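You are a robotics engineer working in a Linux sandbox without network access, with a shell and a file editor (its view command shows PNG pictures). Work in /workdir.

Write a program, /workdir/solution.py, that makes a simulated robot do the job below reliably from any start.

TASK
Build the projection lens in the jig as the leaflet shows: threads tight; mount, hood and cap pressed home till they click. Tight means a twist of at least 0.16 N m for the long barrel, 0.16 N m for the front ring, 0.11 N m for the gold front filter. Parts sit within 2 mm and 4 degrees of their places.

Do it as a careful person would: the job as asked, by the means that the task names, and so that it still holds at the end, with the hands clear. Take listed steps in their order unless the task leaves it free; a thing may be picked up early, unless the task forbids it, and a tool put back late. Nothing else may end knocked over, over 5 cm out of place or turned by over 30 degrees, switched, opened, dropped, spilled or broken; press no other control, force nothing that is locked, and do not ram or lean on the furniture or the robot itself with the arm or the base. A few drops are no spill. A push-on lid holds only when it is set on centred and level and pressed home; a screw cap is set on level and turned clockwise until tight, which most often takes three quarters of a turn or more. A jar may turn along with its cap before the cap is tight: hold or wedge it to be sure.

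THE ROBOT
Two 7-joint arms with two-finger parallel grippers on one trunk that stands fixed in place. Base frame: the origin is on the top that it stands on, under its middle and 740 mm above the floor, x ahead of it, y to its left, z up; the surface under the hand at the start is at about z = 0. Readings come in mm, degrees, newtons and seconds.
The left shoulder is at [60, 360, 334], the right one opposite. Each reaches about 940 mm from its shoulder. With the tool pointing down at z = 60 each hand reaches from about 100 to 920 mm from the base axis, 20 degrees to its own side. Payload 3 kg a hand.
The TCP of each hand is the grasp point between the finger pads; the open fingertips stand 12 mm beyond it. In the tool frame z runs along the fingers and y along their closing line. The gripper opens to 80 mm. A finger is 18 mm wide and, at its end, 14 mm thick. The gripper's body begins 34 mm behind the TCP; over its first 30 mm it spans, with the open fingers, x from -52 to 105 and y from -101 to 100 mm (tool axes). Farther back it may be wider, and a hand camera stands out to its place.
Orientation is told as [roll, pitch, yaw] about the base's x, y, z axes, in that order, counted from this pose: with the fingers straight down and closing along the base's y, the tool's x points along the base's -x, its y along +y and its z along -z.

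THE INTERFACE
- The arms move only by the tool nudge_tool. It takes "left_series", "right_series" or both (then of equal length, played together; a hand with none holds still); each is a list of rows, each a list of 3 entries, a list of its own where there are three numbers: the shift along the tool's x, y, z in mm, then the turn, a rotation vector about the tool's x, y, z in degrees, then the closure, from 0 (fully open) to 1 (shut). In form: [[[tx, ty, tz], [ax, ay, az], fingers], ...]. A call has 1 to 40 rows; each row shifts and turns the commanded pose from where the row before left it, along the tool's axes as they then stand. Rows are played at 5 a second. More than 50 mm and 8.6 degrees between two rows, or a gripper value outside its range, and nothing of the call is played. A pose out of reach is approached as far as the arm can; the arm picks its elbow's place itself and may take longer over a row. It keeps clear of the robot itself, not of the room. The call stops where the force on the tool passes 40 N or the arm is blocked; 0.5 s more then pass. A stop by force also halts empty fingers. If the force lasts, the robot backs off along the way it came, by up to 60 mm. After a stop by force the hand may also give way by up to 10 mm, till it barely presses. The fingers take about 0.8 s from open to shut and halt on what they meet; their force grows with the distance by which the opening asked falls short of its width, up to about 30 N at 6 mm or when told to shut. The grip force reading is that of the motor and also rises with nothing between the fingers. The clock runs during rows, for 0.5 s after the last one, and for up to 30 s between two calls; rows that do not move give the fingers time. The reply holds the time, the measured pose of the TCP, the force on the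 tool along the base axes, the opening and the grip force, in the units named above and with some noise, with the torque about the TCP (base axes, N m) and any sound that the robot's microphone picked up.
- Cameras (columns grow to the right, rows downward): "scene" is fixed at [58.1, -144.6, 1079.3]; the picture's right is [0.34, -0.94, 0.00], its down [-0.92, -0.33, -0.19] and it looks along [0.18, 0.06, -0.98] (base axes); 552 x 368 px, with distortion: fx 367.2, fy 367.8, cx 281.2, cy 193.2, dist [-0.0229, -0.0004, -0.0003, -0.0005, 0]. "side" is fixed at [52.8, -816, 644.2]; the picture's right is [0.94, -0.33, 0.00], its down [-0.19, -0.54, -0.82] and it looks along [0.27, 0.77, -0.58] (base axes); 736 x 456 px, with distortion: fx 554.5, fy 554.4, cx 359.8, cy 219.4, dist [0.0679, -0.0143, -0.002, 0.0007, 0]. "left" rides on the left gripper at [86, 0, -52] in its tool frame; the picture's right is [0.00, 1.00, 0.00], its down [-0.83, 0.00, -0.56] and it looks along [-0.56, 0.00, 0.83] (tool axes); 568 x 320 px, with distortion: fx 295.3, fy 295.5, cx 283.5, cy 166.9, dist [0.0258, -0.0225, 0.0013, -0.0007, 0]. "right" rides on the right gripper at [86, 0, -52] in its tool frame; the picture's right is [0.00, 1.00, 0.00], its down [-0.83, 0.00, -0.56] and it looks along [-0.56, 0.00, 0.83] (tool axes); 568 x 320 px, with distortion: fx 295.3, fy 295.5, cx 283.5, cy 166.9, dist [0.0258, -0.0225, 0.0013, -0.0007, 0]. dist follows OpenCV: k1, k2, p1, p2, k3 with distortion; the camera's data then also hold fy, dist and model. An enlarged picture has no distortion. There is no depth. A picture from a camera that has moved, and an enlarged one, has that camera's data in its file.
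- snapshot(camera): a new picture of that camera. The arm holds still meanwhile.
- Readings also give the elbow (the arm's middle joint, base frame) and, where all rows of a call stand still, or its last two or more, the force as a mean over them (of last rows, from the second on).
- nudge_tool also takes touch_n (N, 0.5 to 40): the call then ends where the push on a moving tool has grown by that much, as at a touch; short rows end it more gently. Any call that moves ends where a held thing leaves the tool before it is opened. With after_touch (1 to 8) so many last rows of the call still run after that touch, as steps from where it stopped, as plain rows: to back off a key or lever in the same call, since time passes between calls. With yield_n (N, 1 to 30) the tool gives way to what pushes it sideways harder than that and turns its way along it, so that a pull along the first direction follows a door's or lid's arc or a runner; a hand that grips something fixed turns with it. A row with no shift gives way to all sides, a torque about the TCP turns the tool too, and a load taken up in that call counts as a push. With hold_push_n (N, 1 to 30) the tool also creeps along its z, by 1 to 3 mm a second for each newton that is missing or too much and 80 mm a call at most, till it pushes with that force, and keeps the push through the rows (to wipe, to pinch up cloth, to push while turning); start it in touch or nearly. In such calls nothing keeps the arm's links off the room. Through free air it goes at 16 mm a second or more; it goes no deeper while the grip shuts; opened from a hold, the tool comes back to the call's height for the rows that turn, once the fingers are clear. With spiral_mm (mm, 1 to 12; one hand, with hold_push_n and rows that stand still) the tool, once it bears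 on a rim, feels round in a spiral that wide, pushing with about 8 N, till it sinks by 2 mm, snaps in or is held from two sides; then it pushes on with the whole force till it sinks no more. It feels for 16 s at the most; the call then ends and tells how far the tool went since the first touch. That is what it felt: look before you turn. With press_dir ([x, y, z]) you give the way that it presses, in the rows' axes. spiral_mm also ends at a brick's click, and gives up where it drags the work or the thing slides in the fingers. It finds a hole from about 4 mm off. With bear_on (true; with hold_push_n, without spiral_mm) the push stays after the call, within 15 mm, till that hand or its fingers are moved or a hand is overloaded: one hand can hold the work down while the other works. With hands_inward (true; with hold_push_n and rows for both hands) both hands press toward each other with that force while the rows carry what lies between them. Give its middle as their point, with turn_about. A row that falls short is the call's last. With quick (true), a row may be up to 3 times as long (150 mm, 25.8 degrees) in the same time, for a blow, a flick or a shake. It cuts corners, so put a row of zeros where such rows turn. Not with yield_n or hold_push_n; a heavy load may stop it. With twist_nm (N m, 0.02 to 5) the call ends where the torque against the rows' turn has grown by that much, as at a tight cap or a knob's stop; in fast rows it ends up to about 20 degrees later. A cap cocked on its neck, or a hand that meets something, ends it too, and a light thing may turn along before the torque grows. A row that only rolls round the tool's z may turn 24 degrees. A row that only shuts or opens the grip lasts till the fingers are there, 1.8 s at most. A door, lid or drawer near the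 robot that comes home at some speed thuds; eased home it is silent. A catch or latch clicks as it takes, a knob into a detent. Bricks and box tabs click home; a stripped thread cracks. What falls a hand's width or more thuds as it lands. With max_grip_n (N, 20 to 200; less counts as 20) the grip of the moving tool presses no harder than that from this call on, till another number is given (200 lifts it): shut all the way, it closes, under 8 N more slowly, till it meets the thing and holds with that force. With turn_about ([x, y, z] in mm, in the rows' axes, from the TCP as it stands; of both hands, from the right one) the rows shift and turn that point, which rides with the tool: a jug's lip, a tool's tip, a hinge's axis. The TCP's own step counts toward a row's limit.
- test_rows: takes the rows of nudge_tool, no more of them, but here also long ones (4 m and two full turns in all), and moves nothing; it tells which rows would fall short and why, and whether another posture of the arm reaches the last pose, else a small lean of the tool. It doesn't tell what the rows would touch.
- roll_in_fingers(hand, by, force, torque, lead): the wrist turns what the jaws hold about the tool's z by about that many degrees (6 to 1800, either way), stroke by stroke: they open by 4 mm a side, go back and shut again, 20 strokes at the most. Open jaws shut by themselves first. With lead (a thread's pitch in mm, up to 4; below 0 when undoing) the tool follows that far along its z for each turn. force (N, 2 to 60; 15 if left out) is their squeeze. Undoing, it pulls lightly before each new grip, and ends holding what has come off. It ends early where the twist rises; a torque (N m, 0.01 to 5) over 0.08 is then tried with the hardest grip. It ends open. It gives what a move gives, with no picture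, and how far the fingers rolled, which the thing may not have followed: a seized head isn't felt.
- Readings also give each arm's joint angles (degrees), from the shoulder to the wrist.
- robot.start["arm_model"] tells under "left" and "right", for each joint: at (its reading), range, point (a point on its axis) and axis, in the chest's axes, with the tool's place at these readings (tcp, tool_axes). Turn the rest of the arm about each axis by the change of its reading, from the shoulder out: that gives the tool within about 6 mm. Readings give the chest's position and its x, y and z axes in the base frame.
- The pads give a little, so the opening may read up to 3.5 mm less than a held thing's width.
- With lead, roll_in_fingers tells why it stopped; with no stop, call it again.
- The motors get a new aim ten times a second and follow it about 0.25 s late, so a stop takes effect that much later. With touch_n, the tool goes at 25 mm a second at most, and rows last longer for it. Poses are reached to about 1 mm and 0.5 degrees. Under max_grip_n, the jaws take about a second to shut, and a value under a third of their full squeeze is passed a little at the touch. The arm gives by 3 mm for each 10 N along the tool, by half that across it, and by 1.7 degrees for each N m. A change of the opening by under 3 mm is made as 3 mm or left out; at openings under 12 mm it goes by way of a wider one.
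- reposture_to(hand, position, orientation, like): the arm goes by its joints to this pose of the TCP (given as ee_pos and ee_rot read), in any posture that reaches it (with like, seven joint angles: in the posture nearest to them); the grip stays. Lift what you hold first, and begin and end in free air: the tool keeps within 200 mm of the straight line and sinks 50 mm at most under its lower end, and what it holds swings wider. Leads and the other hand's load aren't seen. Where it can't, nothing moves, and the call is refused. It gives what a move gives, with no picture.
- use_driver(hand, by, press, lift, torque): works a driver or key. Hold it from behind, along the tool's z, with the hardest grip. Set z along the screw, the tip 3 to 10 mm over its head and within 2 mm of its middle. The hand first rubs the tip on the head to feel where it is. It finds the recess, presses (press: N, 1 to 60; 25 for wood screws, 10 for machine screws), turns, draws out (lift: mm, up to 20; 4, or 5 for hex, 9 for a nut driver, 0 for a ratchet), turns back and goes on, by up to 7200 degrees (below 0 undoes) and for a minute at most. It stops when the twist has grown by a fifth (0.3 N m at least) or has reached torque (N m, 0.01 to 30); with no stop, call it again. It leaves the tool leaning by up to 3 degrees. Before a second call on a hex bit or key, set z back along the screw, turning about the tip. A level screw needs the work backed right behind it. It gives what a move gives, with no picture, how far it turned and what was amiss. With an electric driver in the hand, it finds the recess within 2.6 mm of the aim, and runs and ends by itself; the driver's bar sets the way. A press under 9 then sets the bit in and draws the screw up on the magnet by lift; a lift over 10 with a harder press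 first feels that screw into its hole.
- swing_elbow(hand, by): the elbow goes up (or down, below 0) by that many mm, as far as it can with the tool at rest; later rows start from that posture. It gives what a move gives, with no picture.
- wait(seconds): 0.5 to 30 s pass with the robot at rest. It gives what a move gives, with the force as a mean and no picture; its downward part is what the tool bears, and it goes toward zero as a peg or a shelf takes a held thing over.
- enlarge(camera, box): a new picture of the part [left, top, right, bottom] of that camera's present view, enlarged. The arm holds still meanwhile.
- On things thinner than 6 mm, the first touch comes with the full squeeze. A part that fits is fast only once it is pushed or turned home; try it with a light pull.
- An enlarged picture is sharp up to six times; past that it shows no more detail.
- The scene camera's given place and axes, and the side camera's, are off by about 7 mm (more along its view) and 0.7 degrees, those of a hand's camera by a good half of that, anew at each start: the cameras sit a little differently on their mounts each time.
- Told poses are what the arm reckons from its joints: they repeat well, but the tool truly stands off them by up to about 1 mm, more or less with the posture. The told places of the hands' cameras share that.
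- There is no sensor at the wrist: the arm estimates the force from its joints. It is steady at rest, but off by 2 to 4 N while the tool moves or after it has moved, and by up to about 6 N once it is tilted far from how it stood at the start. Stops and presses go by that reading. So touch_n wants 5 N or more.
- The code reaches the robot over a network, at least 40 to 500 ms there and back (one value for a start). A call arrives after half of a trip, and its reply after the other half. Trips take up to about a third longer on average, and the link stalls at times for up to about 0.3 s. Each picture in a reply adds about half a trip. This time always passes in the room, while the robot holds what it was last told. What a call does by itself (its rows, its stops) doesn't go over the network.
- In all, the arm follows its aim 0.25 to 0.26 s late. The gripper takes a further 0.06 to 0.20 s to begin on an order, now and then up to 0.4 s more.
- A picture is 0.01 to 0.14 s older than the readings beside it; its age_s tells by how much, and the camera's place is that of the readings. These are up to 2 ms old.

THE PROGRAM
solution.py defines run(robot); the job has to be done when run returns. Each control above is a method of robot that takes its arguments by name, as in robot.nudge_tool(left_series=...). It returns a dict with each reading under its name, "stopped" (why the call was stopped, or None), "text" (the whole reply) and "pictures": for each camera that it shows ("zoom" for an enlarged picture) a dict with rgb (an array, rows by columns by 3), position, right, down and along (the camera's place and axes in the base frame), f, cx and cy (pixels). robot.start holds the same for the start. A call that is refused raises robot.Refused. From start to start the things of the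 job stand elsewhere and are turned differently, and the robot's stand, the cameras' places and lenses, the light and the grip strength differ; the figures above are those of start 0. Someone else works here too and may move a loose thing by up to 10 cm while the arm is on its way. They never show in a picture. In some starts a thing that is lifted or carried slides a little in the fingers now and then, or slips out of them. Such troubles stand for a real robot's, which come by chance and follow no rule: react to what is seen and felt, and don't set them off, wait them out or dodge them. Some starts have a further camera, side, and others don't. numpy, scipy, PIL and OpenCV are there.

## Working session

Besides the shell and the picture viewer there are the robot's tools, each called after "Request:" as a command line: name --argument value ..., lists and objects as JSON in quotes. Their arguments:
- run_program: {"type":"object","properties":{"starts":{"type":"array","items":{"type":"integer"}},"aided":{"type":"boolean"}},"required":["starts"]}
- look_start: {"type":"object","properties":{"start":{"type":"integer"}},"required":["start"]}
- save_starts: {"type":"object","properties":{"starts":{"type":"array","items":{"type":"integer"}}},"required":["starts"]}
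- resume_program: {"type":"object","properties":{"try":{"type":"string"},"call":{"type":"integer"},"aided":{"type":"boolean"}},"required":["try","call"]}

Start 0 reads:
time_s: 0.0
left_ee_pos: [512.5, 216.2, 264.5]
left_ee_rot: [0.0, 0.0, 0.0]
left_ft_force: [0.0, 0.0, 0.0]
left_torque: [0.0, 0.0, 0.0]
left_grip_width: 79.9
left_grasp_force: 0.1
left_joint angles: [2.2, -7.7, 15.3, 137.9, 2.7, 49.6, 15.6]
left_elbow: [96.2, 336.9, 658.0]
right_ee_pos: [505.9, -292.0, 256.9]
right_ee_rot: [0.0, 0.0, 0.1]
right_ft_force: [0.0, 0.0, 0.0]
right_torque: [0.0, 0.0, 0.0]
right_grip_width: 79.9
right_grasp_force: 0.1
right_joint angles: [4.1, -10.7, 4.6, 142.7, 1.2, 47.9, 7.7]
right_elbow: [82.1, -352.1, 660.1]
chest position: [0.1, 0.2, 333.9]
chest axes: [[1.0, 0.0, 0.0], [0.0, 1.0, 0.0], [0.0, 0.0, 1.0]]
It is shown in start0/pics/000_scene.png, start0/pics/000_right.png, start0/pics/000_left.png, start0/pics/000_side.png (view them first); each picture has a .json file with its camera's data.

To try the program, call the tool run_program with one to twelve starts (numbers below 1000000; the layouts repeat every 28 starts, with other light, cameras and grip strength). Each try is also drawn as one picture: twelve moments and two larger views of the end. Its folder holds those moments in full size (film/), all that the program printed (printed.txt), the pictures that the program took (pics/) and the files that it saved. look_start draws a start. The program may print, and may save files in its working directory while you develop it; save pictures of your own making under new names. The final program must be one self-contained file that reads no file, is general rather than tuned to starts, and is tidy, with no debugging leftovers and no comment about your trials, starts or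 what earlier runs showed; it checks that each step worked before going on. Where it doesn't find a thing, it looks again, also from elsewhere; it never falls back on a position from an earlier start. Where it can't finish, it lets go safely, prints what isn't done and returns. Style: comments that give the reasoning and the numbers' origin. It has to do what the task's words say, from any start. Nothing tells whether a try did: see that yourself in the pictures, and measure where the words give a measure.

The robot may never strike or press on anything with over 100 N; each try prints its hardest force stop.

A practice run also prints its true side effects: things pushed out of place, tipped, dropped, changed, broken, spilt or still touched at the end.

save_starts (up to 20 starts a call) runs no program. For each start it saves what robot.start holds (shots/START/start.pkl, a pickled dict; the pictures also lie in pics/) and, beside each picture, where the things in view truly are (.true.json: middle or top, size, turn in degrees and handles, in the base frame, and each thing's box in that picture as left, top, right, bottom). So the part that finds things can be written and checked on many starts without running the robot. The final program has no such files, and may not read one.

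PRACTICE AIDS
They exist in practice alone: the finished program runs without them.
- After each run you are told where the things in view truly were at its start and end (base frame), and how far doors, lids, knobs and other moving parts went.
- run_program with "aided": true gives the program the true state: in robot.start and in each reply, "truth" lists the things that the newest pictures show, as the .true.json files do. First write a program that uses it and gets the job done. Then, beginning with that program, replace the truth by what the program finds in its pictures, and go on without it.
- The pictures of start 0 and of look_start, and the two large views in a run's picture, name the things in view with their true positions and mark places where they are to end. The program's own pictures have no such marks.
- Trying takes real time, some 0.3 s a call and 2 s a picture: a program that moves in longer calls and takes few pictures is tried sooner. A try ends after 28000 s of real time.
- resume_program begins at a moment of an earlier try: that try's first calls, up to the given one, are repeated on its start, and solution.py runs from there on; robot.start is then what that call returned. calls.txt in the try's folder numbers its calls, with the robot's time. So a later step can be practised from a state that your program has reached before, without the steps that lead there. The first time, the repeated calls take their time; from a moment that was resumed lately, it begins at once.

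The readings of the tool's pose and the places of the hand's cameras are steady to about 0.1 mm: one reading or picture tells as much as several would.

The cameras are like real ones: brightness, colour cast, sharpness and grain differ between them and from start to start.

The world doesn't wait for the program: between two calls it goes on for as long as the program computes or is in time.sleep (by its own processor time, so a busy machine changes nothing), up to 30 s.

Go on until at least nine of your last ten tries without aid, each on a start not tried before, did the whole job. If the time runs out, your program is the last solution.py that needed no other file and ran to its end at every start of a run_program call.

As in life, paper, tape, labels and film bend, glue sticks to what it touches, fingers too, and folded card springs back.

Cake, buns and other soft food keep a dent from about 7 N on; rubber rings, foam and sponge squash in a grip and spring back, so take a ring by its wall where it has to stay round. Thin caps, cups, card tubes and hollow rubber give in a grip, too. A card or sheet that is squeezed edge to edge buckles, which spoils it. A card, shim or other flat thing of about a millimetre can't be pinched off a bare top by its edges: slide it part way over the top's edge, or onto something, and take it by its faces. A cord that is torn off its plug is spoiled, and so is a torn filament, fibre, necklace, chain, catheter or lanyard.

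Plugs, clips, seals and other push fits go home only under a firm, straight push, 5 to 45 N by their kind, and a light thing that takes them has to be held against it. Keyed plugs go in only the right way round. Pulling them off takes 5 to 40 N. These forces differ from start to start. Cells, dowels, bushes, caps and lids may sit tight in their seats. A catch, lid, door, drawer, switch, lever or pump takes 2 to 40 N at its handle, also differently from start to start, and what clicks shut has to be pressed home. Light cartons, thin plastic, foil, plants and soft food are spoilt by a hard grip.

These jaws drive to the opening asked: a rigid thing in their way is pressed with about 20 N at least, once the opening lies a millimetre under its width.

```bash
cd /workdir; ls -laR . | head -60; cat start0/pics/*.json
```

```text
.:
total 16
drwxr-xr-x  4 agent agent 4096 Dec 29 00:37 .
drwxr-xr-x 22 root  root  4096 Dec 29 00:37 ..
drwxr-xr-x  2 agent agent 4096 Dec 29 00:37 pics
drwxr-xr-x  3 agent agent 4096 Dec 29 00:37 start0

./pics:
total 8
drwxr-xr-x 2 agent agent 4096 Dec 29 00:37 .
drwxr-xr-x 4 agent agent 4096 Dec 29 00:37 ..

./start0:
total 12
drwxr-xr-x 3 agent agent 4096 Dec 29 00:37 .
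drwxr-xr-x 4 agent agent 4096 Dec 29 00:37 ..
drwxr-xr-x 2 agent agent 4096 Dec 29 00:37 pics

./start0/pics:
total 1312
drwxr-xr-x 2 agent agent   4096 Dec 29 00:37 .
drwxr-xr-x 3 agent agent   4096 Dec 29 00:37 ..
-rw-r--r-- 1 agent agent    271 Jan  1  1970 000_left.json
-rw-r--r-- 1 agent agent 247551 Jan  1  1970 000_left.png
-rw-r--r-- 1 agent agent    268 Jan  1  1970 000_right.json
-rw-r--r-- 1 agent agent 268008 Jan  1  1970 000_right.png
-rw-r--r-- 1 agent agent    277 Jan  1  1970 000_scene.json
-rw-r--r-- 1 agent agent 342111 Jan  1  1970 000_scene.png
-rw-r--r-- 1 agent agent    271 Jan  1  1970 000_side.json
-rw-r--r-- 1 agent agent 453297 Jan  1  1970 000_side.png
{"position": [426.2, 216.6, 317.1], "right": [0.0016, 1.0, 0.001], "down": [0.8275, -0.0018, 0.5615], "along": [0.5615, -0.0001, -0.8275], "f": 295.3, "cx": 283.5, "cy": 166.9, "fy": 295.5, "dist": [0.0258, -0.0225, 0.0013, -0.0007, 0], "model": "radial", "age_s": 0.027}{"position": [420.7, -292.5, 309.6], "right": [-0.0015, 1.0, 0.001], "down": [0.8272, 0.0007, 0.562], "along": [0.562, 0.0017, -0.8272], "f": 295.3, "cx": 283.5, "cy": 166.9, "fy": 295.5, "dist": [0.0258, -0.0225, 0.0013, -0.0007, 0], "model": "radial", "age_s": 0.04}{"position": [58.1, -144.6, 1079.3], "right": [0.3369, -0.9415, 0.0], "down": [-0.9239, -0.3306, -0.1924], "along": [0.1811, 0.0648, -0.9813], "f": 367.2, "cx": 281.2, "cy": 193.2, "fy": 367.8, "dist": [-0.0229, -0.0004, -0.0003, -0.0005, 0], "model": "radial", "age_s": 0.021}{"position": [52.8, -816.0, 644.2], "right": [0.945, -0.327, 0.0], "down": [-0.1883, -0.5441, -0.8177], "along": [0.2674, 0.7727, -0.5757], "f": 554.5, "cx": 359.8, "cy": 219.4, "fy": 554.4, "dist": [0.0679, -0.0143, -0.002, 0.0007, 0], "model": "radial", "age_s": 0.028}
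```

View /workdir/start0/pics/000_scene.png

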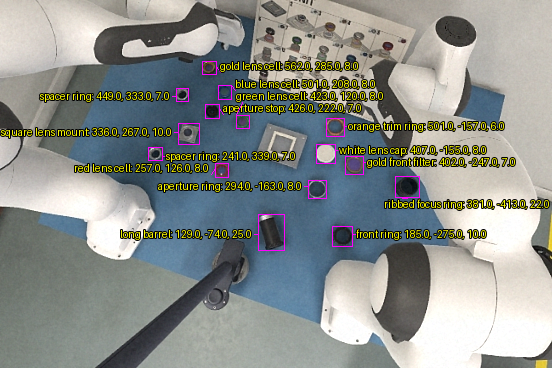

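View /workdir/start0/pics/000_right.png

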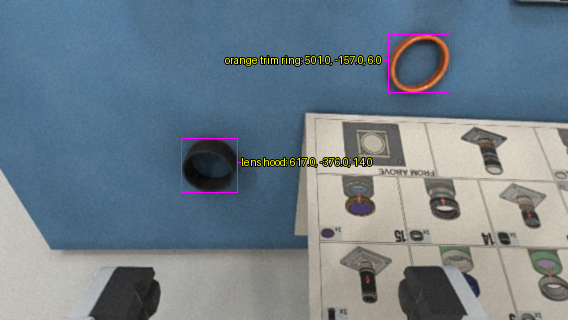

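View /workdir/start0/pics/000_left.png

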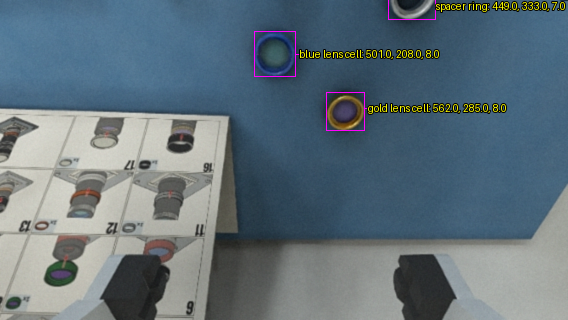

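View /workdir/start0/pics/000_side.png

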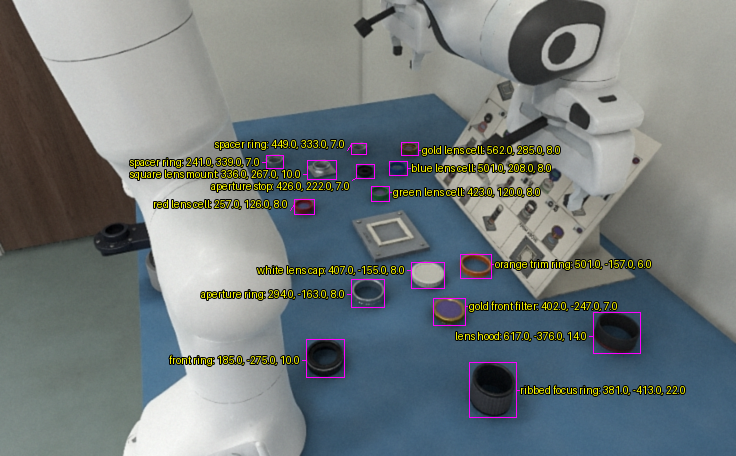

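Request:
save_starts --starts '[0,1,2,3,4,5,6,7,8,9,10,11,12,13,14,15,16,17,18,19]'

```text
shots/0: start.pkl, pics/000_scene.true.json, pics/000_right.true.json, pics/000_left.true.json, pics/000_side.true.json
shots/1: start.pkl, pics/000_scene.true.json, pics/000_right.true.json, pics/000_left.true.json, pics/000_side.true.json
shots/2: start.pkl, pics/000_scene.true.json, pics/000_right.true.json, pics/000_left.true.json, pics/000_side.true.json
shots/3: start.pkl, pics/000_scene.true.json, pics/000_right.true.json, pics/000_left.true.json, pics/000_side.true.json
shots/4: start.pkl, pics/000_scene.true.json, pics/000_right.true.json, pics/000_left.true.json, pics/000_side.true.json
shots/5: start.pkl, pics/000_scene.true.json, pics/000_right.true.json, pics/000_left.true.json, pics/000_side.true.json
shots/6: start.pkl, pics/000_scene.true.json, pics/000_right.true.json, pics/000_left.true.json, pics/000_side.true.json
shots/7: start.pkl, pics/000_scene.true.json, pics/000_right.true.json, pics/000_left.true.json, pics/000_side.true.json
shots/8: start.pkl, pics/000_scene.true.json, pics/000_right.true.json, pics/000_left.true.json, pics/000_side.true.json
shots/9: start.pkl, pics/000_scene.true.json, pics/000_right.true.json, pics/000_left.true.json, pics/000_side.true.json
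shots/10: start.pkl, pics/000_scene.true.json, pics/000_right.true.json, pics/000_left.true.json, pics/000_side.true.json
shots/11: start.pkl, pics/000_scene.true.json, pics/000_right.true.json, pics/000_left.true.json, pics/000_side.true.json
shots/12: start.pkl, pics/000_scene.true.json, pics/000_right.true.json, pics/000_left.true.json, pics/000_side.true.json
shots/13: start.pkl, pics/000_scene.true.json, pics/000_right.true.json, pics/000_left.true.json, pics/000_side.true.json
shots/14: start.pkl, pics/000_scene.true.json, pics/000_right.true.json, pics/000_left.true.json, pics/000_side.true.json
shots/15: start.pkl, pics/000_scene.true.json, pics/000_right.true.json, pics/000_left.true.json, pics/000_side.true.json
shots/16: start.pkl, pics/000_scene.true.json, pics/000_right.true.json, pics/000_left.true.json, pics/000_side.true.json
shots/17: start.pkl, pics/000_scene.true.json, pics/000_right.true.json, pics/000_left.true.json, pics/000_side.true.json
shots/18: start.pkl, pics/000_scene.true.json, pics/000_right.true.json, pics/000_left.true.json, pics/000_side.true.json
shots/19: start.pkl, pics/000_scene.true.json, pics/000_right.true.json, pics/000_left.true.json, pics/000_side.true.json
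```

```bash
cd /workdir; nproc; free -g; python3 -c "
import sys,numpy,scipy,cv2,PIL;print(sys.version,numpy.__version__,scipy.__version__,cv2.__version__,PIL.__version__)"; pip list 2>/dev/null | head -50; df -h /workdir
```

```text
2
               total        used        free      shared  buff/cache   available
Mem:               3           0           3           0           0           3
Swap:              0           0           0
3.13.15 (main, Aug  5 2026, 12:25:43) [GCC 15.3.0] 2.3.5 1.16.1 4.12.0 12.3.0
Filesystem      Size  Used Avail Use% Mounted on
/dev/vda        252G  1.4G   80G   2% /
```

```bash
cd /workdir; cat shots/0/pics/000_scene.true.json; echo; cat shots/0/pics/000_right.true.json; echo; python3 -c "
import pickle
s=pickle.load(open('shots/0/start.pkl','rb'))
for k,v in s.items():
    if k=='pictures':
        for c,p in v.items(): print(c,{a:(b.shape if hasattr(b,'shape') and len(b.shape)==3 else b) for a,b in p.items()})
    else: print(k,':',v)
"
```

```text
{"time_s": 0.0, "things": [{"name": "gold lens cell", "centre": [562.0, 285.0, 8.0], "size": [40.0, 40.0, 16.0], "yaw": -54.0, "tilt": 0, "foot_top_z": [0.0, 17.0], "box": [202, 61, 216, 74]}, {"name": "spacer ring", "centre": [241.0, 339.0, 7.0], "size": [40.0, 40.0, 14.0], "yaw": -113.0, "tilt": 0, "foot_top_z": [0.0, 15.0], "box": [148, 147, 162, 160]}, {"name": "red lens cell", "centre": [257.0, 126.0, 8.0], "size": [40.0, 40.0, 16.0], "yaw": 122.0, "tilt": 0, "foot_top_z": [0.0, 17.0], "box": [215, 163, 228, 177]}, {"name": "aperture stop", "centre": [426.0, 222.0, 7.0], "size": [40.0, 40.0, 14.0], "yaw": 176.0, "tilt": 0, "foot_top_z": [0.0, 15.0], "box": [205, 104, 219, 118]}, {"name": "green lens cell", "centre": [423.0, 120.0, 8.0], "size": [40.0, 40.0, 16.0], "yaw": 1.0, "tilt":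 0, "foot_top_z": [0.0, 17.0], "box": [236, 115, 249, 128]}, {"name": "spacer ring", "centre": [449.0, 333.0, 7.0], "size": [40.0, 40.0, 14.0], "yaw": -62.0, "tilt": 0, "foot_top_z": [0.0, 15.0], "box": [176, 88, 188, 101]}, {"name": "blue lens cell", "centre": [501.0, 208.0, 8.0], "size": [40.0, 40.0, 16.0], "yaw": -94.0, "tilt": 0, "foot_top_z": [0.0, 17.0], "box": [218, 85, 231, 99]}, {"name": "aperture ring", "centre": [294.0, -163.0, 8.0], "size": [55.0, 55.0, 16.0], "yaw": 2.0, "tilt": 0, "foot_top_z": [0.0, 16.0], "box": [308, 180, 326, 198]}, {"name": "orange trim ring", "centre": [501.0, -157.0, 6.0], "size": [55.0, 55.0, 11.0], "yaw": 3.0, "tilt": 0, "foot_top_z": [0.0, 11.0], "box": [326, 118, 344, 136]}, {"name": "ribbed focus ring", "centre": [381.0, -413.0, 22.0], "size": [56.0, 56.0, 44.0], "yaw": 17.0, "tilt": 0, "foot_top_z": [0.0, 44.0], "box": [395, 176, 419, 197]}, {"name": "square lens mount", "centre": [336.0, 267.0, 10.0], "size": [54.0, 54.0, 20.0], "yaw": 5.0, "tilt": 0, "foot_top_z": [0.0, 20.0], "box": [178, 123, 199, 144]}, {"name": "long barrel", "centre": [129.0, -74.0, 25.0], "size": [54.0, 54.0, 95.0], "yaw": 36.0, "tilt": 92, "foot_top_z": [-4.0, 54.0], "box": [258, 214, 284, 250]}, {"name": "front ring", "centre": [185.0, -275.0, 10.0], "size": [55.0, 55.0, 21.0], "yaw": 172.0, "tilt": 0, "foot_top_z": [0.0, 21.0], "box": [332, 226, 352, 246]}, {"name": "gold front filter", "centre": [402.0, -247.0, 7.0], "size": [52.0, 52.0, 14.0], "yaw": -144.0, "tilt": 0, "foot_top_z": [0.0, 14.0], "box": [345, 156, 363, 174]}, {"name": "lens hood", "centre": [617.0, -376.0, 14.0], "size": [59.0, 59.0, 28.0], "yaw": 122.0, "tilt": 0, "foot_top_z": [0.0, 28.0]}, {"name": "white lens cap", "centre": [407.0, -155.0, 8.0], "size": [58.0, 58.0, 15.0], "yaw":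 -84.0, "tilt": 0, "foot_top_z": [0.0, 15.0], "box": [316, 144, 335, 163]}]}
{"time_s": 0.0, "things": [{"name": "gold lens cell", "centre": [562.0, 285.0, 8.0], "size": [40.0, 40.0, 16.0], "yaw": -54.0, "tilt": 0, "foot_top_z": [0.0, 17.0]}, {"name": "spacer ring", "centre": [241.0, 339.0, 7.0], "size": [40.0, 40.0, 14.0], "yaw": -113.0, "tilt": 0, "foot_top_z": [0.0, 15.0]}, {"name": "red lens cell", "centre": [257.0, 126.0, 8.0], "size": [40.0, 40.0, 16.0], "yaw": 122.0, "tilt": 0, "foot_top_z": [0.0, 17.0]}, {"name": "aperture stop", "centre": [426.0, 222.0, 7.0], "size": [40.0, 40.0, 14.0], "yaw": 176.0, "tilt": 0, "foot_top_z": [0.0, 15.0]}, {"name": "green lens cell", "centre": [423.0, 120.0, 8.0], "size": [40.0, 40.0, 16.0], "yaw": 1.0, "tilt": 0, "foot_top_z": [0.0, 17.0]}, {"name": "spacer ring", "centre": [449.0, 333.0, 7.0], "size": [40.0, 40.0, 14.0], "yaw": -62.0, "tilt": 0, "foot_top_z": [0.0, 15.0]}, {"name": "blue lens cell", "centre": [501.0, 208.0, 8.0], "size": [40.0, 40.0, 16.0], "yaw": -94.0, "tilt": 0, "foot_top_z": [0.0, 17.0]}, {"name": "aperture ring", "centre": [294.0, -163.0, 8.0], "size": [55.0, 55.0, 16.0], "yaw": 2.0, "tilt": 0, "foot_top_z": [0.0, 16.0]}, {"name": "orange trim ring", "centre": [501.0, -157.0, 6.0], "size": [55.0, 55.0, 11.0], "yaw": 3.0, "tilt": 0, "foot_top_z": [0.0, 11.0], "box": [388, 34, 449, 92]}, {"name": "ribbed focus ring", "centre": [381.0, -413.0, 22.0], "size": [56.0, 56.0, 44.0], "yaw": 17.0, "tilt": 0, "foot_top_z": [0.0, 44.0]}, {"name": "square lens mount", "centre": [336.0, 267.0, 10.0], "size": [54.0, 54.0, 20.0], "yaw": 5.0, "tilt": 0, "foot_top_z": [0.0, 20.0]}, {"name": "long barrel", "centre": [129.0, -74.0, 25.0], "size": [54.0, 54.0, 95.0], "yaw": 36.0, "tilt": 92, "foot_top_z": [-4.0, 54.0]}, {"name":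 "front ring", "centre": [185.0, -275.0, 10.0], "size": [55.0, 55.0, 21.0], "yaw": 172.0, "tilt": 0, "foot_top_z": [0.0, 21.0]}, {"name": "gold front filter", "centre": [402.0, -247.0, 7.0], "size": [52.0, 52.0, 14.0], "yaw": -144.0, "tilt": 0, "foot_top_z": [0.0, 14.0]}, {"name": "lens hood", "centre": [617.0, -376.0, 14.0], "size": [59.0, 59.0, 28.0], "yaw": 122.0, "tilt": 0, "foot_top_z": [0.0, 28.0], "box": [181, 138, 237, 192]}, {"name": "white lens cap", "centre": [407.0, -155.0, 8.0], "size": [58.0, 58.0, 15.0], "yaw": -84.0, "tilt": 0, "foot_top_z": [0.0, 15.0]}]}
stopped : None
text : time_s: 0.0
left_ee_pos: [512.5, 216.2, 264.5]
left_ee_rot: [0.0, 0.0, 0.0]
left_ft_force: [0.0, 0.0, 0.0]
left_torque: [0.0, 0.0, 0.0]
left_grip_width: 79.9
left_grasp_force: 0.1
left_joint angles: [2.2, -7.7, 15.3, 137.9, 2.7, 49.6, 15.6]
left_elbow: [96.2, 336.9, 658.0]
right_ee_pos: [505.9, -292.0, 256.9]
right_ee_rot: [0.0, 0.0, 0.1]
right_ft_force: [0.0, 0.0, 0.0]
right_torque: [0.0, 0.0, 0.0]
right_grip_width: 79.9
right_grasp_force: 0.1
right_joint angles: [4.1, -10.7, 4.6, 142.7, 1.2, 47.9, 7.7]
right_elbow: [82.1, -352.1, 660.1]
chest position: [0.1, 0.2, 333.9]
chest axes: [[1.0, 0.0, 0.0], [0.0, 1.0, 0.0], [0.0, 0.0, 1.0]]
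time_s : 0.0
left_ee_pos : [512.5, 216.2, 264.5]
left_ee_rot : [0.0, 0.0, 0.0]
left_ft_force : [0.0, 0.0, 0.0]
left_torque : [0.0, 0.0, 0.0]
left_grip_width : 79.9
left_grasp_force : 0.1
left_joint angles : [2.2, -7.7, 15.3, 137.9, 2.7, 49.6, 15.6]
left_elbow : [96.2, 336.9, 658.0]
right_ee_pos : [505.9, -292.0, 256.9]
right_ee_rot : [0.0, 0.0, 0.1]
right_ft_force : [0.0, 0.0, 0.0]
right_torque : [0.0, 0.0, 0.0]
right_grip_width : 79.9
right_grasp_force : 0.1
right_joint angles : [4.1, -10.7, 4.6, 142.7, 1.2, 47.9, 7.7]
right_elbow : [82.1, -352.1, 660.1]
chest position : [0.1, 0.2, 333.9]
chest axes : [[1.0, 0.0, 0.0], [0.0, 1.0, 0.0], [0.0, 0.0, 1.0]]
scene {'position': array([  58.1, -144.6, 1079.3]), 'right': array([ 0.3369, -0.9415,  0.    ]), 'down': array([-0.9239, -0.3306, -0.1924]), 'along': array([ 0.1811,  0.0648, -0.9813]), 'f': 367.2, 'cx': 281.2, 'cy': 193.2, 'fy': 367.8, 'dist': array([-0.0229, -0.0004, -0.0003, -0.0005,  0.    ]), 'model': 'radial', 'age_s': 0.021, 'rgb': (368, 552, 3)}
right {'position': array([ 420.7, -292.5,  309.6]), 'right': array([-0.0015,  1.    ,  0.001 ]), 'down': array([8.272e-01, 7.000e-04, 5.620e-01]), 'along': array([ 0.562 ,  0.0017, -0.8272]), 'f': 295.3, 'cx': 283.5, 'cy': 166.9, 'fy': 295.5, 'dist': array([ 0.0258, -0.0225,  0.0013, -0.0007,  0.    ]), 'model': 'radial', 'age_s': 0.04, 'rgb': (320, 568, 3)}
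left {'position': array([426.2, 216.6, 317.1]), 'right': array([0.0016, 1.    , 0.001 ]), 'down': array([ 0.8275, -0.0018,  0.5615]), 'along': array([ 5.615e-01, -1.000e-04, -8.275e-01]), 'f': 295.3, 'cx': 283.5, 'cy': 166.9, 'fy': 295.5, 'dist': array([ 0.0258, -0.0225,  0.0013, -0.0007,  0.    ]), 'model': 'radial', 'age_s': 0.027, 'rgb': (320, 568, 3)}
side {'position': array([  52.8, -816. ,  644.2]), 'right': array([ 0.945, -0.327,  0.   ]), 'down': array([-0.1883, -0.5441, -0.8177]), 'along': array([ 0.2674,  0.7727, -0.5757]), 'f': 554.5, 'cx': 359.8, 'cy': 219.4, 'fy': 554.4, 'dist': array([ 0.0679, -0.0143, -0.002 ,  0.0007,  0.    ]), 'model': 'radial', 'age_s': 0.028, 'rgb': (456, 736, 3)}
arm_model : {'left': {'at': [2.19, -7.68, 15.32, 137.86, 2.67, 49.63, 15.61], 'range': [[-164.0, 164.0], [-99.0, 99.0], [-164.0, 164.0], [6.0, 174.0], [-164.0, 164.0], [-33.0, 179.0], [-209.0, 119.0]], 'point': [[60.0, 360.0, 0.0], [60.0, 360.0, 0.0], [17.8, 361.6, 313.2], [95.8, 336.8, 323.8], [427.7, 239.8, 137.6], [427.7, 239.8, 137.6], [512.4, 216.1, 30.5]], 'axis': [[0.0, 0.0, -1.0], [0.0382, 0.9993, 0.0], [0.1335, -0.0051, -0.991], [0.2985, 0.9538, 0.0353], [-0.7331, 0.2054, 0.6484], [0.2697, 0.9629, -0.0001], [0.0008, -0.0001, 1.0]], 'slides': [False, False, False, False, False, False, False], 'tcp': [512.3, 216.1, -69.5], 'tool_axes': [[-1.0, 0.0007, 0.0008], [0.0007, 1.0, 0.0001], [-0.0008, 0.0001, -1.0]]}, 'right': {'at': [4.05, -10.67, 4.59, 142.69, 1.17, 47.95, 7.65], 'range': [[-164.0, 164.0], [-99.0, 99.0], [-164.0, 164.0], [6.0, 174.0], [-164.0, 164.0], [-33.0, 179.0], [-209.0, 119.0]], 'point': [[60.0, -360.0, 0.0], [60.0, -360.0, 0.0], [1.6, -364.1, 310.6], [81.8, -351.8, 325.8], [418.8, -304.0, 129.9], [418.8, -304.0, 129.9], [506.0, -292.0, 22.9]], 'axis':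 [[0.0, 0.0, 1.0], [-0.0707, 0.9975, 0.0], [-0.1847, -0.0131, 0.9827], [-0.149, 0.9887, -0.0148], [0.7358, 0.1008, -0.6697], [-0.1355, 0.9908, 0.0003], [0.0001, 0.0003, -1.0]], 'slides': [False, False, False, False, False, False, False], 'tcp': [506.0, -292.0, -77.1], 'tool_axes': [[-1.0, -0.0023, -0.0001], [-0.0023, 1.0, 0.0003], [0.0001, 0.0003, -1.0]]}}
```

Request:
save_starts --starts '[20,21,22,23,24,25,26,27]'

```text
shots/20: start.pkl, pics/000_scene.true.json, pics/000_right.true.json, pics/000_left.true.json, pics/000_side.true.json
shots/21: start.pkl, pics/000_scene.true.json, pics/000_right.true.json, pics/000_left.true.json, pics/000_side.true.json
shots/22: start.pkl, pics/000_scene.true.json, pics/000_right.true.json, pics/000_left.true.json, pics/000_side.true.json
shots/23: start.pkl, pics/000_scene.true.json, pics/000_right.true.json, pics/000_left.true.json, pics/000_side.true.json
shots/24: start.pkl, pics/000_scene.true.json, pics/000_right.true.json, pics/000_left.true.json, pics/000_side.true.json
shots/25: start.pkl, pics/000_scene.true.json, pics/000_right.true.json, pics/000_left.true.json, pics/000_side.true.json
shots/26: start.pkl, pics/000_scene.true.json, pics/000_right.true.json, pics/000_left.true.json, pics/000_side.true.json
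shots/27: start.pkl, pics/000_scene.true.json, pics/000_right.true.json, pics/000_left.true.json, pics/000_side.true.json
```

```bash
cd /workdir; cat > t1.py <<'E'
import json,pickle,numpy as np,cv2
for s in range(28):
    S=pickle.load(open(f'shots/{s}/start.pkl','rb'))
    T=json.load(open(f'shots/{s}/pics/000_scene.true.json'))['things']
    print(s,list(S['pictures']),S['left_ee_pos'],S['right_ee_pos'],S['chest position'],len(T), S['pictures']['scene']['rgb'].shape,S['pictures']['left']['rgb'].shape,S['pictures']['left']['f'],S['pictures']['scene']['position'])
    for t in T: print('    ',t['name'],t['centre'],t['size'],t['yaw'],t['tilt'],t['foot_top_z'],'' if 'box' in t else 'NOBOX', {k:v for k,v in t.items() if k not in('name','centre','size','yaw','tilt','foot_top_z','box')} or '')
E
python3 t1.py > t1.txt; grep -v '^    ' t1.txt; sed -n 18,70p t1.txt
```

```text
0 ['scene', 'right', 'left', 'side'] [512.5, 216.2, 264.5] [505.9, -292.0, 256.9] [0.1, 0.2, 333.9] 16 (368, 552, 3) (320, 568, 3) 295.3 [  58.1 -144.6 1079.3]
1 ['scene', 'right', 'left', 'side'] [626.7, -14.8, 304.0] [445.0, -520.7, 347.6] [-0.1, -0.1, 334.1] 16 (368, 552, 3) (320, 568, 3) 295.3 [  90.2 -131.8 1105.9]
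2 ['scene', 'right', 'left', 'side'] [622.1, 283.0, 254.2] [533.0, -181.0, 254.5] [-0.0, -0.0, 334.0] 16 (368, 552, 3) (320, 568, 3) 295.3 [ -12.3  -97.8 1065.4]
3 ['scene', 'right', 'left', 'side'] [541.7, 234.6, 330.1] [570.1, -326.5, 344.1] [0.1, -0.1, 334.1] 16 (368, 552, 3) (320, 568, 3) 295.3 [  29.2   55.8 1026.4]
4 ['scene', 'right', 'left', 'side'] [564.4, 355.3, 260.9] [580.5, -219.9, 268.6] [0.0, 0.1, 334.2] 16 (368, 552, 3) (320, 568, 3) 295.3 [  66.9   -6.  1057.7]
5 ['scene', 'right', 'left', 'side'] [552.0, -93.4, 332.3] [382.3, -442.2, 265.6] [-0.0, -0.1, 334.0] 16 (368, 552, 3) (320, 568, 3) 295.3 [ -93.6  -96.3 1066.9]
6 ['scene', 'right', 'left', 'side'] [583.8, -27.1, 269.0] [515.2, -431.1, 251.5] [0.0, 0.1, 334.2] 16 (368, 552, 3) (320, 568, 3) 295.3 [  54.4  104.6 1028.2]
7 ['scene', 'right', 'left', 'side'] [606.4, 170.6, 255.2] [551.2, -288.1, 320.3] [-0.1, 0.0, 334.1] 16 (368, 552, 3) (320, 568, 3) 295.3 [ 206.4  -58.3 1110.7]
8 ['scene', 'right', 'left', 'side'] [543.6, 209.5, 258.4] [534.3, -167.1, 287.6] [0.1, 0.2, 334.0] 16 (368, 552, 3) (320, 568, 3) 295.3 [  52.    89.  1150.2]
9 ['scene', 'right', 'left', 'side'] [528.1, 95.7, 313.3] [425.4, -320.3, 283.7] [0.0, 0.1, 334.1] 16 (368, 552, 3) (320, 568, 3) 295.3 [  91.5  -64.4 1090.3]
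10 ['scene', 'right', 'left', 'side'] [573.3, 115.2, 315.0] [513.9, -356.3, 311.4] [-0.2, -0.1, 333.9] 16 (368, 552, 3) (320, 568, 3) 295.3 [  50.    22.6 1065. ]
11 ['scene', 'right', 'left', 'side'] [650.4, 210.2, 302.9] [498.6, -266.5, 272.8] [0.1, -0.0, 333.9] 16 (368, 552, 3) (320, 568, 3) 295.3 [  16.     2.4 1051.4]
12 ['scene', 'right', 'left', 'side'] [525.7, 66.8, 312.6] [421.3, -404.4, 324.6] [0.0, 0.0, 334.0] 16 (368, 552, 3) (320, 568, 3) 295.3 [-119.4   27.6 1075.1]
13 ['scene', 'right', 'left', 'side'] [485.2, -0.4, 305.5] [482.0, -468.1, 275.0] [-0.1, 0.1, 333.9] 16 (368, 552, 3) (320, 568, 3) 295.3 [  -4.5   77.2 1036.7]
14 ['scene', 'right', 'left', 'side'] [600.9, 215.8, 309.5] [488.6, -261.7, 274.0] [0.1, 0.0, 334.0] 16 (368, 552, 3) (320, 568, 3) 295.3 [  26.5  155.5 1048.4]
15 ['scene', 'right', 'left', 'side'] [613.1, 93.3, 286.6] [439.2, -363.3, 289.6] [-0.0, -0.2, 334.0] 16 (368, 552, 3) (320, 568, 3) 295.3 [-95.8   1.  883.6]
16 ['scene', 'right', 'left', 'side'] [607.2, 308.2, 284.7] [639.3, -169.7, 318.3] [0.1, 0.0, 334.2] 16 (368, 552, 3) (320, 568, 3) 295.3 [ -70.5  -31.4 1061.5]
17 ['scene', 'right', 'left', 'side'] [648.6, 11.9, 323.5] [433.0, -446.2, 347.1] [0.0, -0.1, 334.1] 16 (368, 552, 3) (320, 568, 3) 295.3 [  39.3 -186.7 1020.2]
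18 ['scene', 'right', 'left', 'side'] [634.0, -16.6, 303.5] [399.1, -339.1, 288.8] [-0.0, 0.0, 334.2] 16 (368, 552, 3) (320, 568, 3) 295.3 [  18.5  123.4 1090.2]
19 ['scene', 'right', 'left', 'side'] [582.2, 231.0, 310.0] [560.9, -212.3, 271.5] [-0.0, 0.1, 334.0] 16 (368, 552, 3) (320, 568, 3) 295.3 [ 128.6  107.4 1007.3]
20 ['scene', 'right', 'left', 'side'] [545.5, 126.6, 263.3] [551.1, -344.1, 314.6] [0.1, -0.2, 334.1] 16 (368, 552, 3) (320, 568, 3) 295.3 [ 143.4  -87.9 1121.8]
21 ['scene', 'right', 'left', 'side'] [524.8, -11.9, 247.0] [326.0, -453.5, 318.1] [-0.0, -0.2, 334.0] 16 (368, 552, 3) (320, 568, 3) 295.3 [ -23.8  -61.  1085.6]
22 ['scene', 'right', 'left', 'side'] [562.5, 118.6, 343.7] [523.8, -462.3, 284.5] [0.1, 0.0, 334.1] 16 (368, 552, 3) (320, 568, 3) 295.3 [  68.1   25.6 1146.7]
23 ['scene', 'right', 'left', 'side'] [485.1, -5.5, 315.2] [442.4, -503.0, 347.3] [-0.1, -0.0, 334.1] 16 (368, 552, 3) (320, 568, 3) 295.3 [  70.1 -109.8 1015.4]
24 ['scene', 'right', 'left', 'side'] [603.0, 89.7, 321.0] [575.7, -336.2, 254.7] [-0.0, 0.1, 334.0] 16 (368, 552, 3) (320, 568, 3) 295.3 [   4.2   27.1 1070.6]
25 ['scene', 'right', 'left', 'side'] [621.9, 68.5, 239.4] [540.1, -377.4, 298.9] [-0.1, -0.1, 334.0] 16 (368, 552, 3) (320, 568, 3) 295.3 [ 189.2  -67.9 1101.3]
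26 ['scene', 'right', 'left', 'side'] [677.8, 30.7, 299.5] [392.7, -356.8, 330.4] [-0.0, -0.0, 334.3] 16 (368, 552, 3) (320, 568, 3) 295.3 [   7.6  -59.8 1030.6]
27 ['scene', 'right', 'left', 'side'] [489.4, 226.8, 310.0] [507.6, -236.1, 254.7] [-0.1, 0.0, 334.0] 16 (368, 552, 3) (320, 568, 3) 295.3 [  52.7 -111.1 1090.4]
1 ['scene', 'right', 'left', 'side'] [626.7, -14.8, 304.0] [445.0, -520.7, 347.6] [-0.1, -0.1, 334.1] 16 (368, 552, 3) (320, 568, 3) 295.3 [  90.2 -131.8 1105.9]
     gold lens cell [499.0, -115.0, 8.0] [40.0, 40.0, 16.0] 147.0 0 [0.0, 17.0]  
     spacer ring [106.0, 223.0, 7.0] [40.0, 40.0, 14.0] -19.0 0 [0.0, 15.0]  
     red lens cell [331.0, 89.0, 8.0] [40.0, 40.0, 16.0] -134.0 0 [0.0, 17.0]  
     aperture stop [491.0, 0.0, 7.0] [40.0, 40.0, 14.0] -178.0 0 [0.0, 15.0]  
     green lens cell [342.0, 402.0, 8.0] [40.0, 40.0, 16.0] -21.0 0 [0.0, 17.0]  
     spacer ring [456.0, 147.0, 7.0] [40.0, 40.0, 14.0] 116.0 0 [0.0, 15.0]  
     blue lens cell [245.0, -42.0, 8.0] [40.0, 40.0, 16.0] 14.0 0 [0.0, 17.0]  
     aperture ring [183.0, -180.0, 8.0] [55.0, 55.0, 16.0] -24.0 0 [0.0, 16.0]  
     orange trim ring [404.0, -303.0, 6.0] [55.0, 55.0, 11.0] 71.0 0 [0.0, 11.0]  
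     ribbed focus ring [373.0, -144.0, 22.0] [56.0, 56.0, 44.0] -136.0 0 [0.0, 44.0]  
     square lens mount [570.0, 256.0, 10.0] [54.0, 54.0, 20.0] 143.0 0 [0.0, 20.0]  
     long barrel [503.0, -316.0, 25.0] [54.0, 54.0, 95.0] -79.0 92 [-4.0, 54.0]  
     front ring [277.0, -271.0, 10.0] [55.0, 55.0, 21.0] -57.0 0 [0.0, 21.0]  
     gold front filter [176.0, -31.0, 7.0] [52.0, 52.0, 14.0] 6.0 0 [0.0, 14.0]  
     lens hood [501.0, -205.0, 14.0] [59.0, 59.0, 28.0] 34.0 0 [0.0, 28.0]  
     white lens cap [332.0, -419.0, 8.0] [58.0, 58.0, 15.0] 83.0 0 [0.0, 15.0]  
2 ['scene', 'right', 'left', 'side'] [622.1, 283.0, 254.2] [533.0, -181.0, 254.5] [-0.0, -0.0, 334.0] 16 (368, 552, 3) (320, 568, 3) 295.3 [ -12.3  -97.8 1065.4]
     gold lens cell [334.0, 260.0, 8.0] [40.0, 40.0, 16.0] 49.0 0 [0.0, 17.0]  
     spacer ring [300.0, 43.0, 7.0] [40.0, 40.0, 14.0] -113.0 0 [0.0, 15.0]  
     red lens cell [272.0, -70.0, 8.0] [40.0, 40.0, 16.0] 149.0 0 [0.0, 17.0]  
     aperture stop [251.0, 298.0, 7.0] [40.0, 40.0, 14.0] 6.0 0 [0.0, 15.0]  
     green lens cell [320.0, 173.0, 8.0] [40.0, 40.0, 16.0] 71.0 0 [0.0, 17.0]  
     spacer ring [467.0, 265.0, 7.0] [40.0, 40.0, 14.0] -29.0 0 [0.0, 15.0]  
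     blue lens cell [490.0, 97.0, 8.0] [40.0, 40.0, 16.0] 140.0 0 [0.0, 17.0]  
     aperture ring [440.0, -295.0, 8.0] [55.0, 55.0, 16.0] 68.0 0 [0.0, 16.0]  
     orange trim ring [516.0, -76.0, 6.0] [55.0, 55.0, 11.0] -52.0 0 [0.0, 11.0]  
     ribbed focus ring [433.0, -179.0, 22.0] [56.0, 56.0, 44.0] 81.0 0 [0.0, 44.0]  
     square lens mount [242.0, 124.0, 10.0] [54.0, 54.0, 20.0] -159.0 0 [0.0, 20.0]  
     long barrel [224.0, -256.0, 25.0] [54.0, 54.0, 95.0] -50.0 92 [-4.0, 54.0]  
     front ring [277.0, -150.0, 10.0] [55.0, 55.0, 21.0] 73.0 0 [0.0, 21.0]  
     gold front filter [188.0, -72.0, 7.0] [52.0, 52.0, 14.0] 124.0 0 [0.0, 14.0]  
     lens hood [421.0, -456.0, 14.0] [59.0, 59.0, 28.0] -10.0 0 [0.0, 28.0]  
     white lens cap [564.0, -344.0, 8.0] [58.0, 58.0, 15.0] -102.0 0 [0.0, 15.0]  
3 ['scene', 'right', 'left', 'side'] [541.7, 234.6, 330.1] [570.1, -326.5, 344.1] [0.1, -0.1, 334.1] 16 (368, 552, 3) (320, 568, 3) 295.3 [  29.2   55.8 1026.4]
     gold lens cell [291.0, 167.0, 8.0] [40.0, 40.0, 16.0] 32.0 0 [0.0, 17.0]  
     spacer ring [400.0, 173.0, 7.0] [40.0, 40.0, 14.0] 25.0 0 [0.0, 15.0]  
     red lens cell [254.0, 7.0, 8.0] [40.0, 40.0, 16.0] 144.0 0 [0.0, 17.0]  
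     aperture stop [257.0, 266.0, 7.0] [40.0, 40.0, 14.0] 164.0 0 [0.0, 15.0]  
     green lens cell [383.0, 329.0, 8.0] [40.0, 40.0, 16.0] -102.0 0 [0.0, 17.0]  
     spacer ring [439.0, 261.0, 7.0] [40.0, 40.0, 14.0] 88.0 0 [0.0, 15.0]  
     blue lens cell [504.0, 30.0, 8.0] [40.0, 40.0, 16.0] 18.0 0 [0.0, 17.0]  
     aperture ring [167.0, -90.0, 8.0] [55.0, 55.0, 16.0] 89.0 0 [0.0, 16.0]  
     orange trim ring [282.0, -128.0, 6.0] [55.0, 55.0, 11.0] -177.0 0 [0.0, 11.0]  
     ribbed focus ring [513.0, -77.0, 22.0] [56.0, 56.0, 44.0] 171.0 0 [0.0, 44.0]  
     square lens mount [180.0, 159.0, 10.0] [54.0, 54.0, 20.0] 131.0 0 [0.0, 20.0]  
     long barrel [552.0, -369.0, 25.0] [54.0, 54.0, 95.0] -132.0 92 [-4.0, 54.0]  
     front ring [396.0, -149.0, 10.0] [55.0, 55.0, 21.0] -87.0 0 [0.0, 21.0]  
     gold front filter [414.0, -260.0, 7.0] [52.0, 52.0, 14.0] -73.0 0 [0.0, 14.0]  
     lens hood [164.0, -257.0, 14.0] [59.0, 59.0, 28.0] -29.0 0 [0.0, 28.0]  
     white lens cap [320.0, -379.0, 8.0] [58.0, 58.0, 15.0] -55.0 0 [0.0, 15.0]  
4 ['scene', 'right', 'left', 'side'] [564.4, 355.3, 260.9] [580.5, -219.9, 268.6] [0.0, 0.1, 334.2] 16 (368, 552, 3) (320, 568, 3) 295.3 [  66.9   -6.  1057.7]
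     gold lens cell [292.0, 384.0, 8.0] [40.0, 40.0, 16.0] -88.0 0 [0.0, 17.0]  
```

```bash
cd /workdir; cat > t2.py <<'E'
import json,pickle,numpy as np,cv2
for k in range(4):
    ims=[]
    for s in range(k*9,k*9+9):
        if s<28:
            S=pickle.load(open(f'shots/{s}/start.pkl','rb'))
            im=cv2.resize(S['pictures']['scene']['rgb'][...,::-1],(552,368)).copy()
        else: im=np.zeros((368,552,3),np.uint8)
        cv2.putText(im,str(s),(5,20),0,0.7,(0,0,255),2)
        ims.append(im)
    cv2.imwrite(f'pics/scenes{k}.png',np.vstack([np.hstack(ims[i*3:i*3+3]) for i in range(3)]))
E
python3 t2.py
```

```text
(no output)
```

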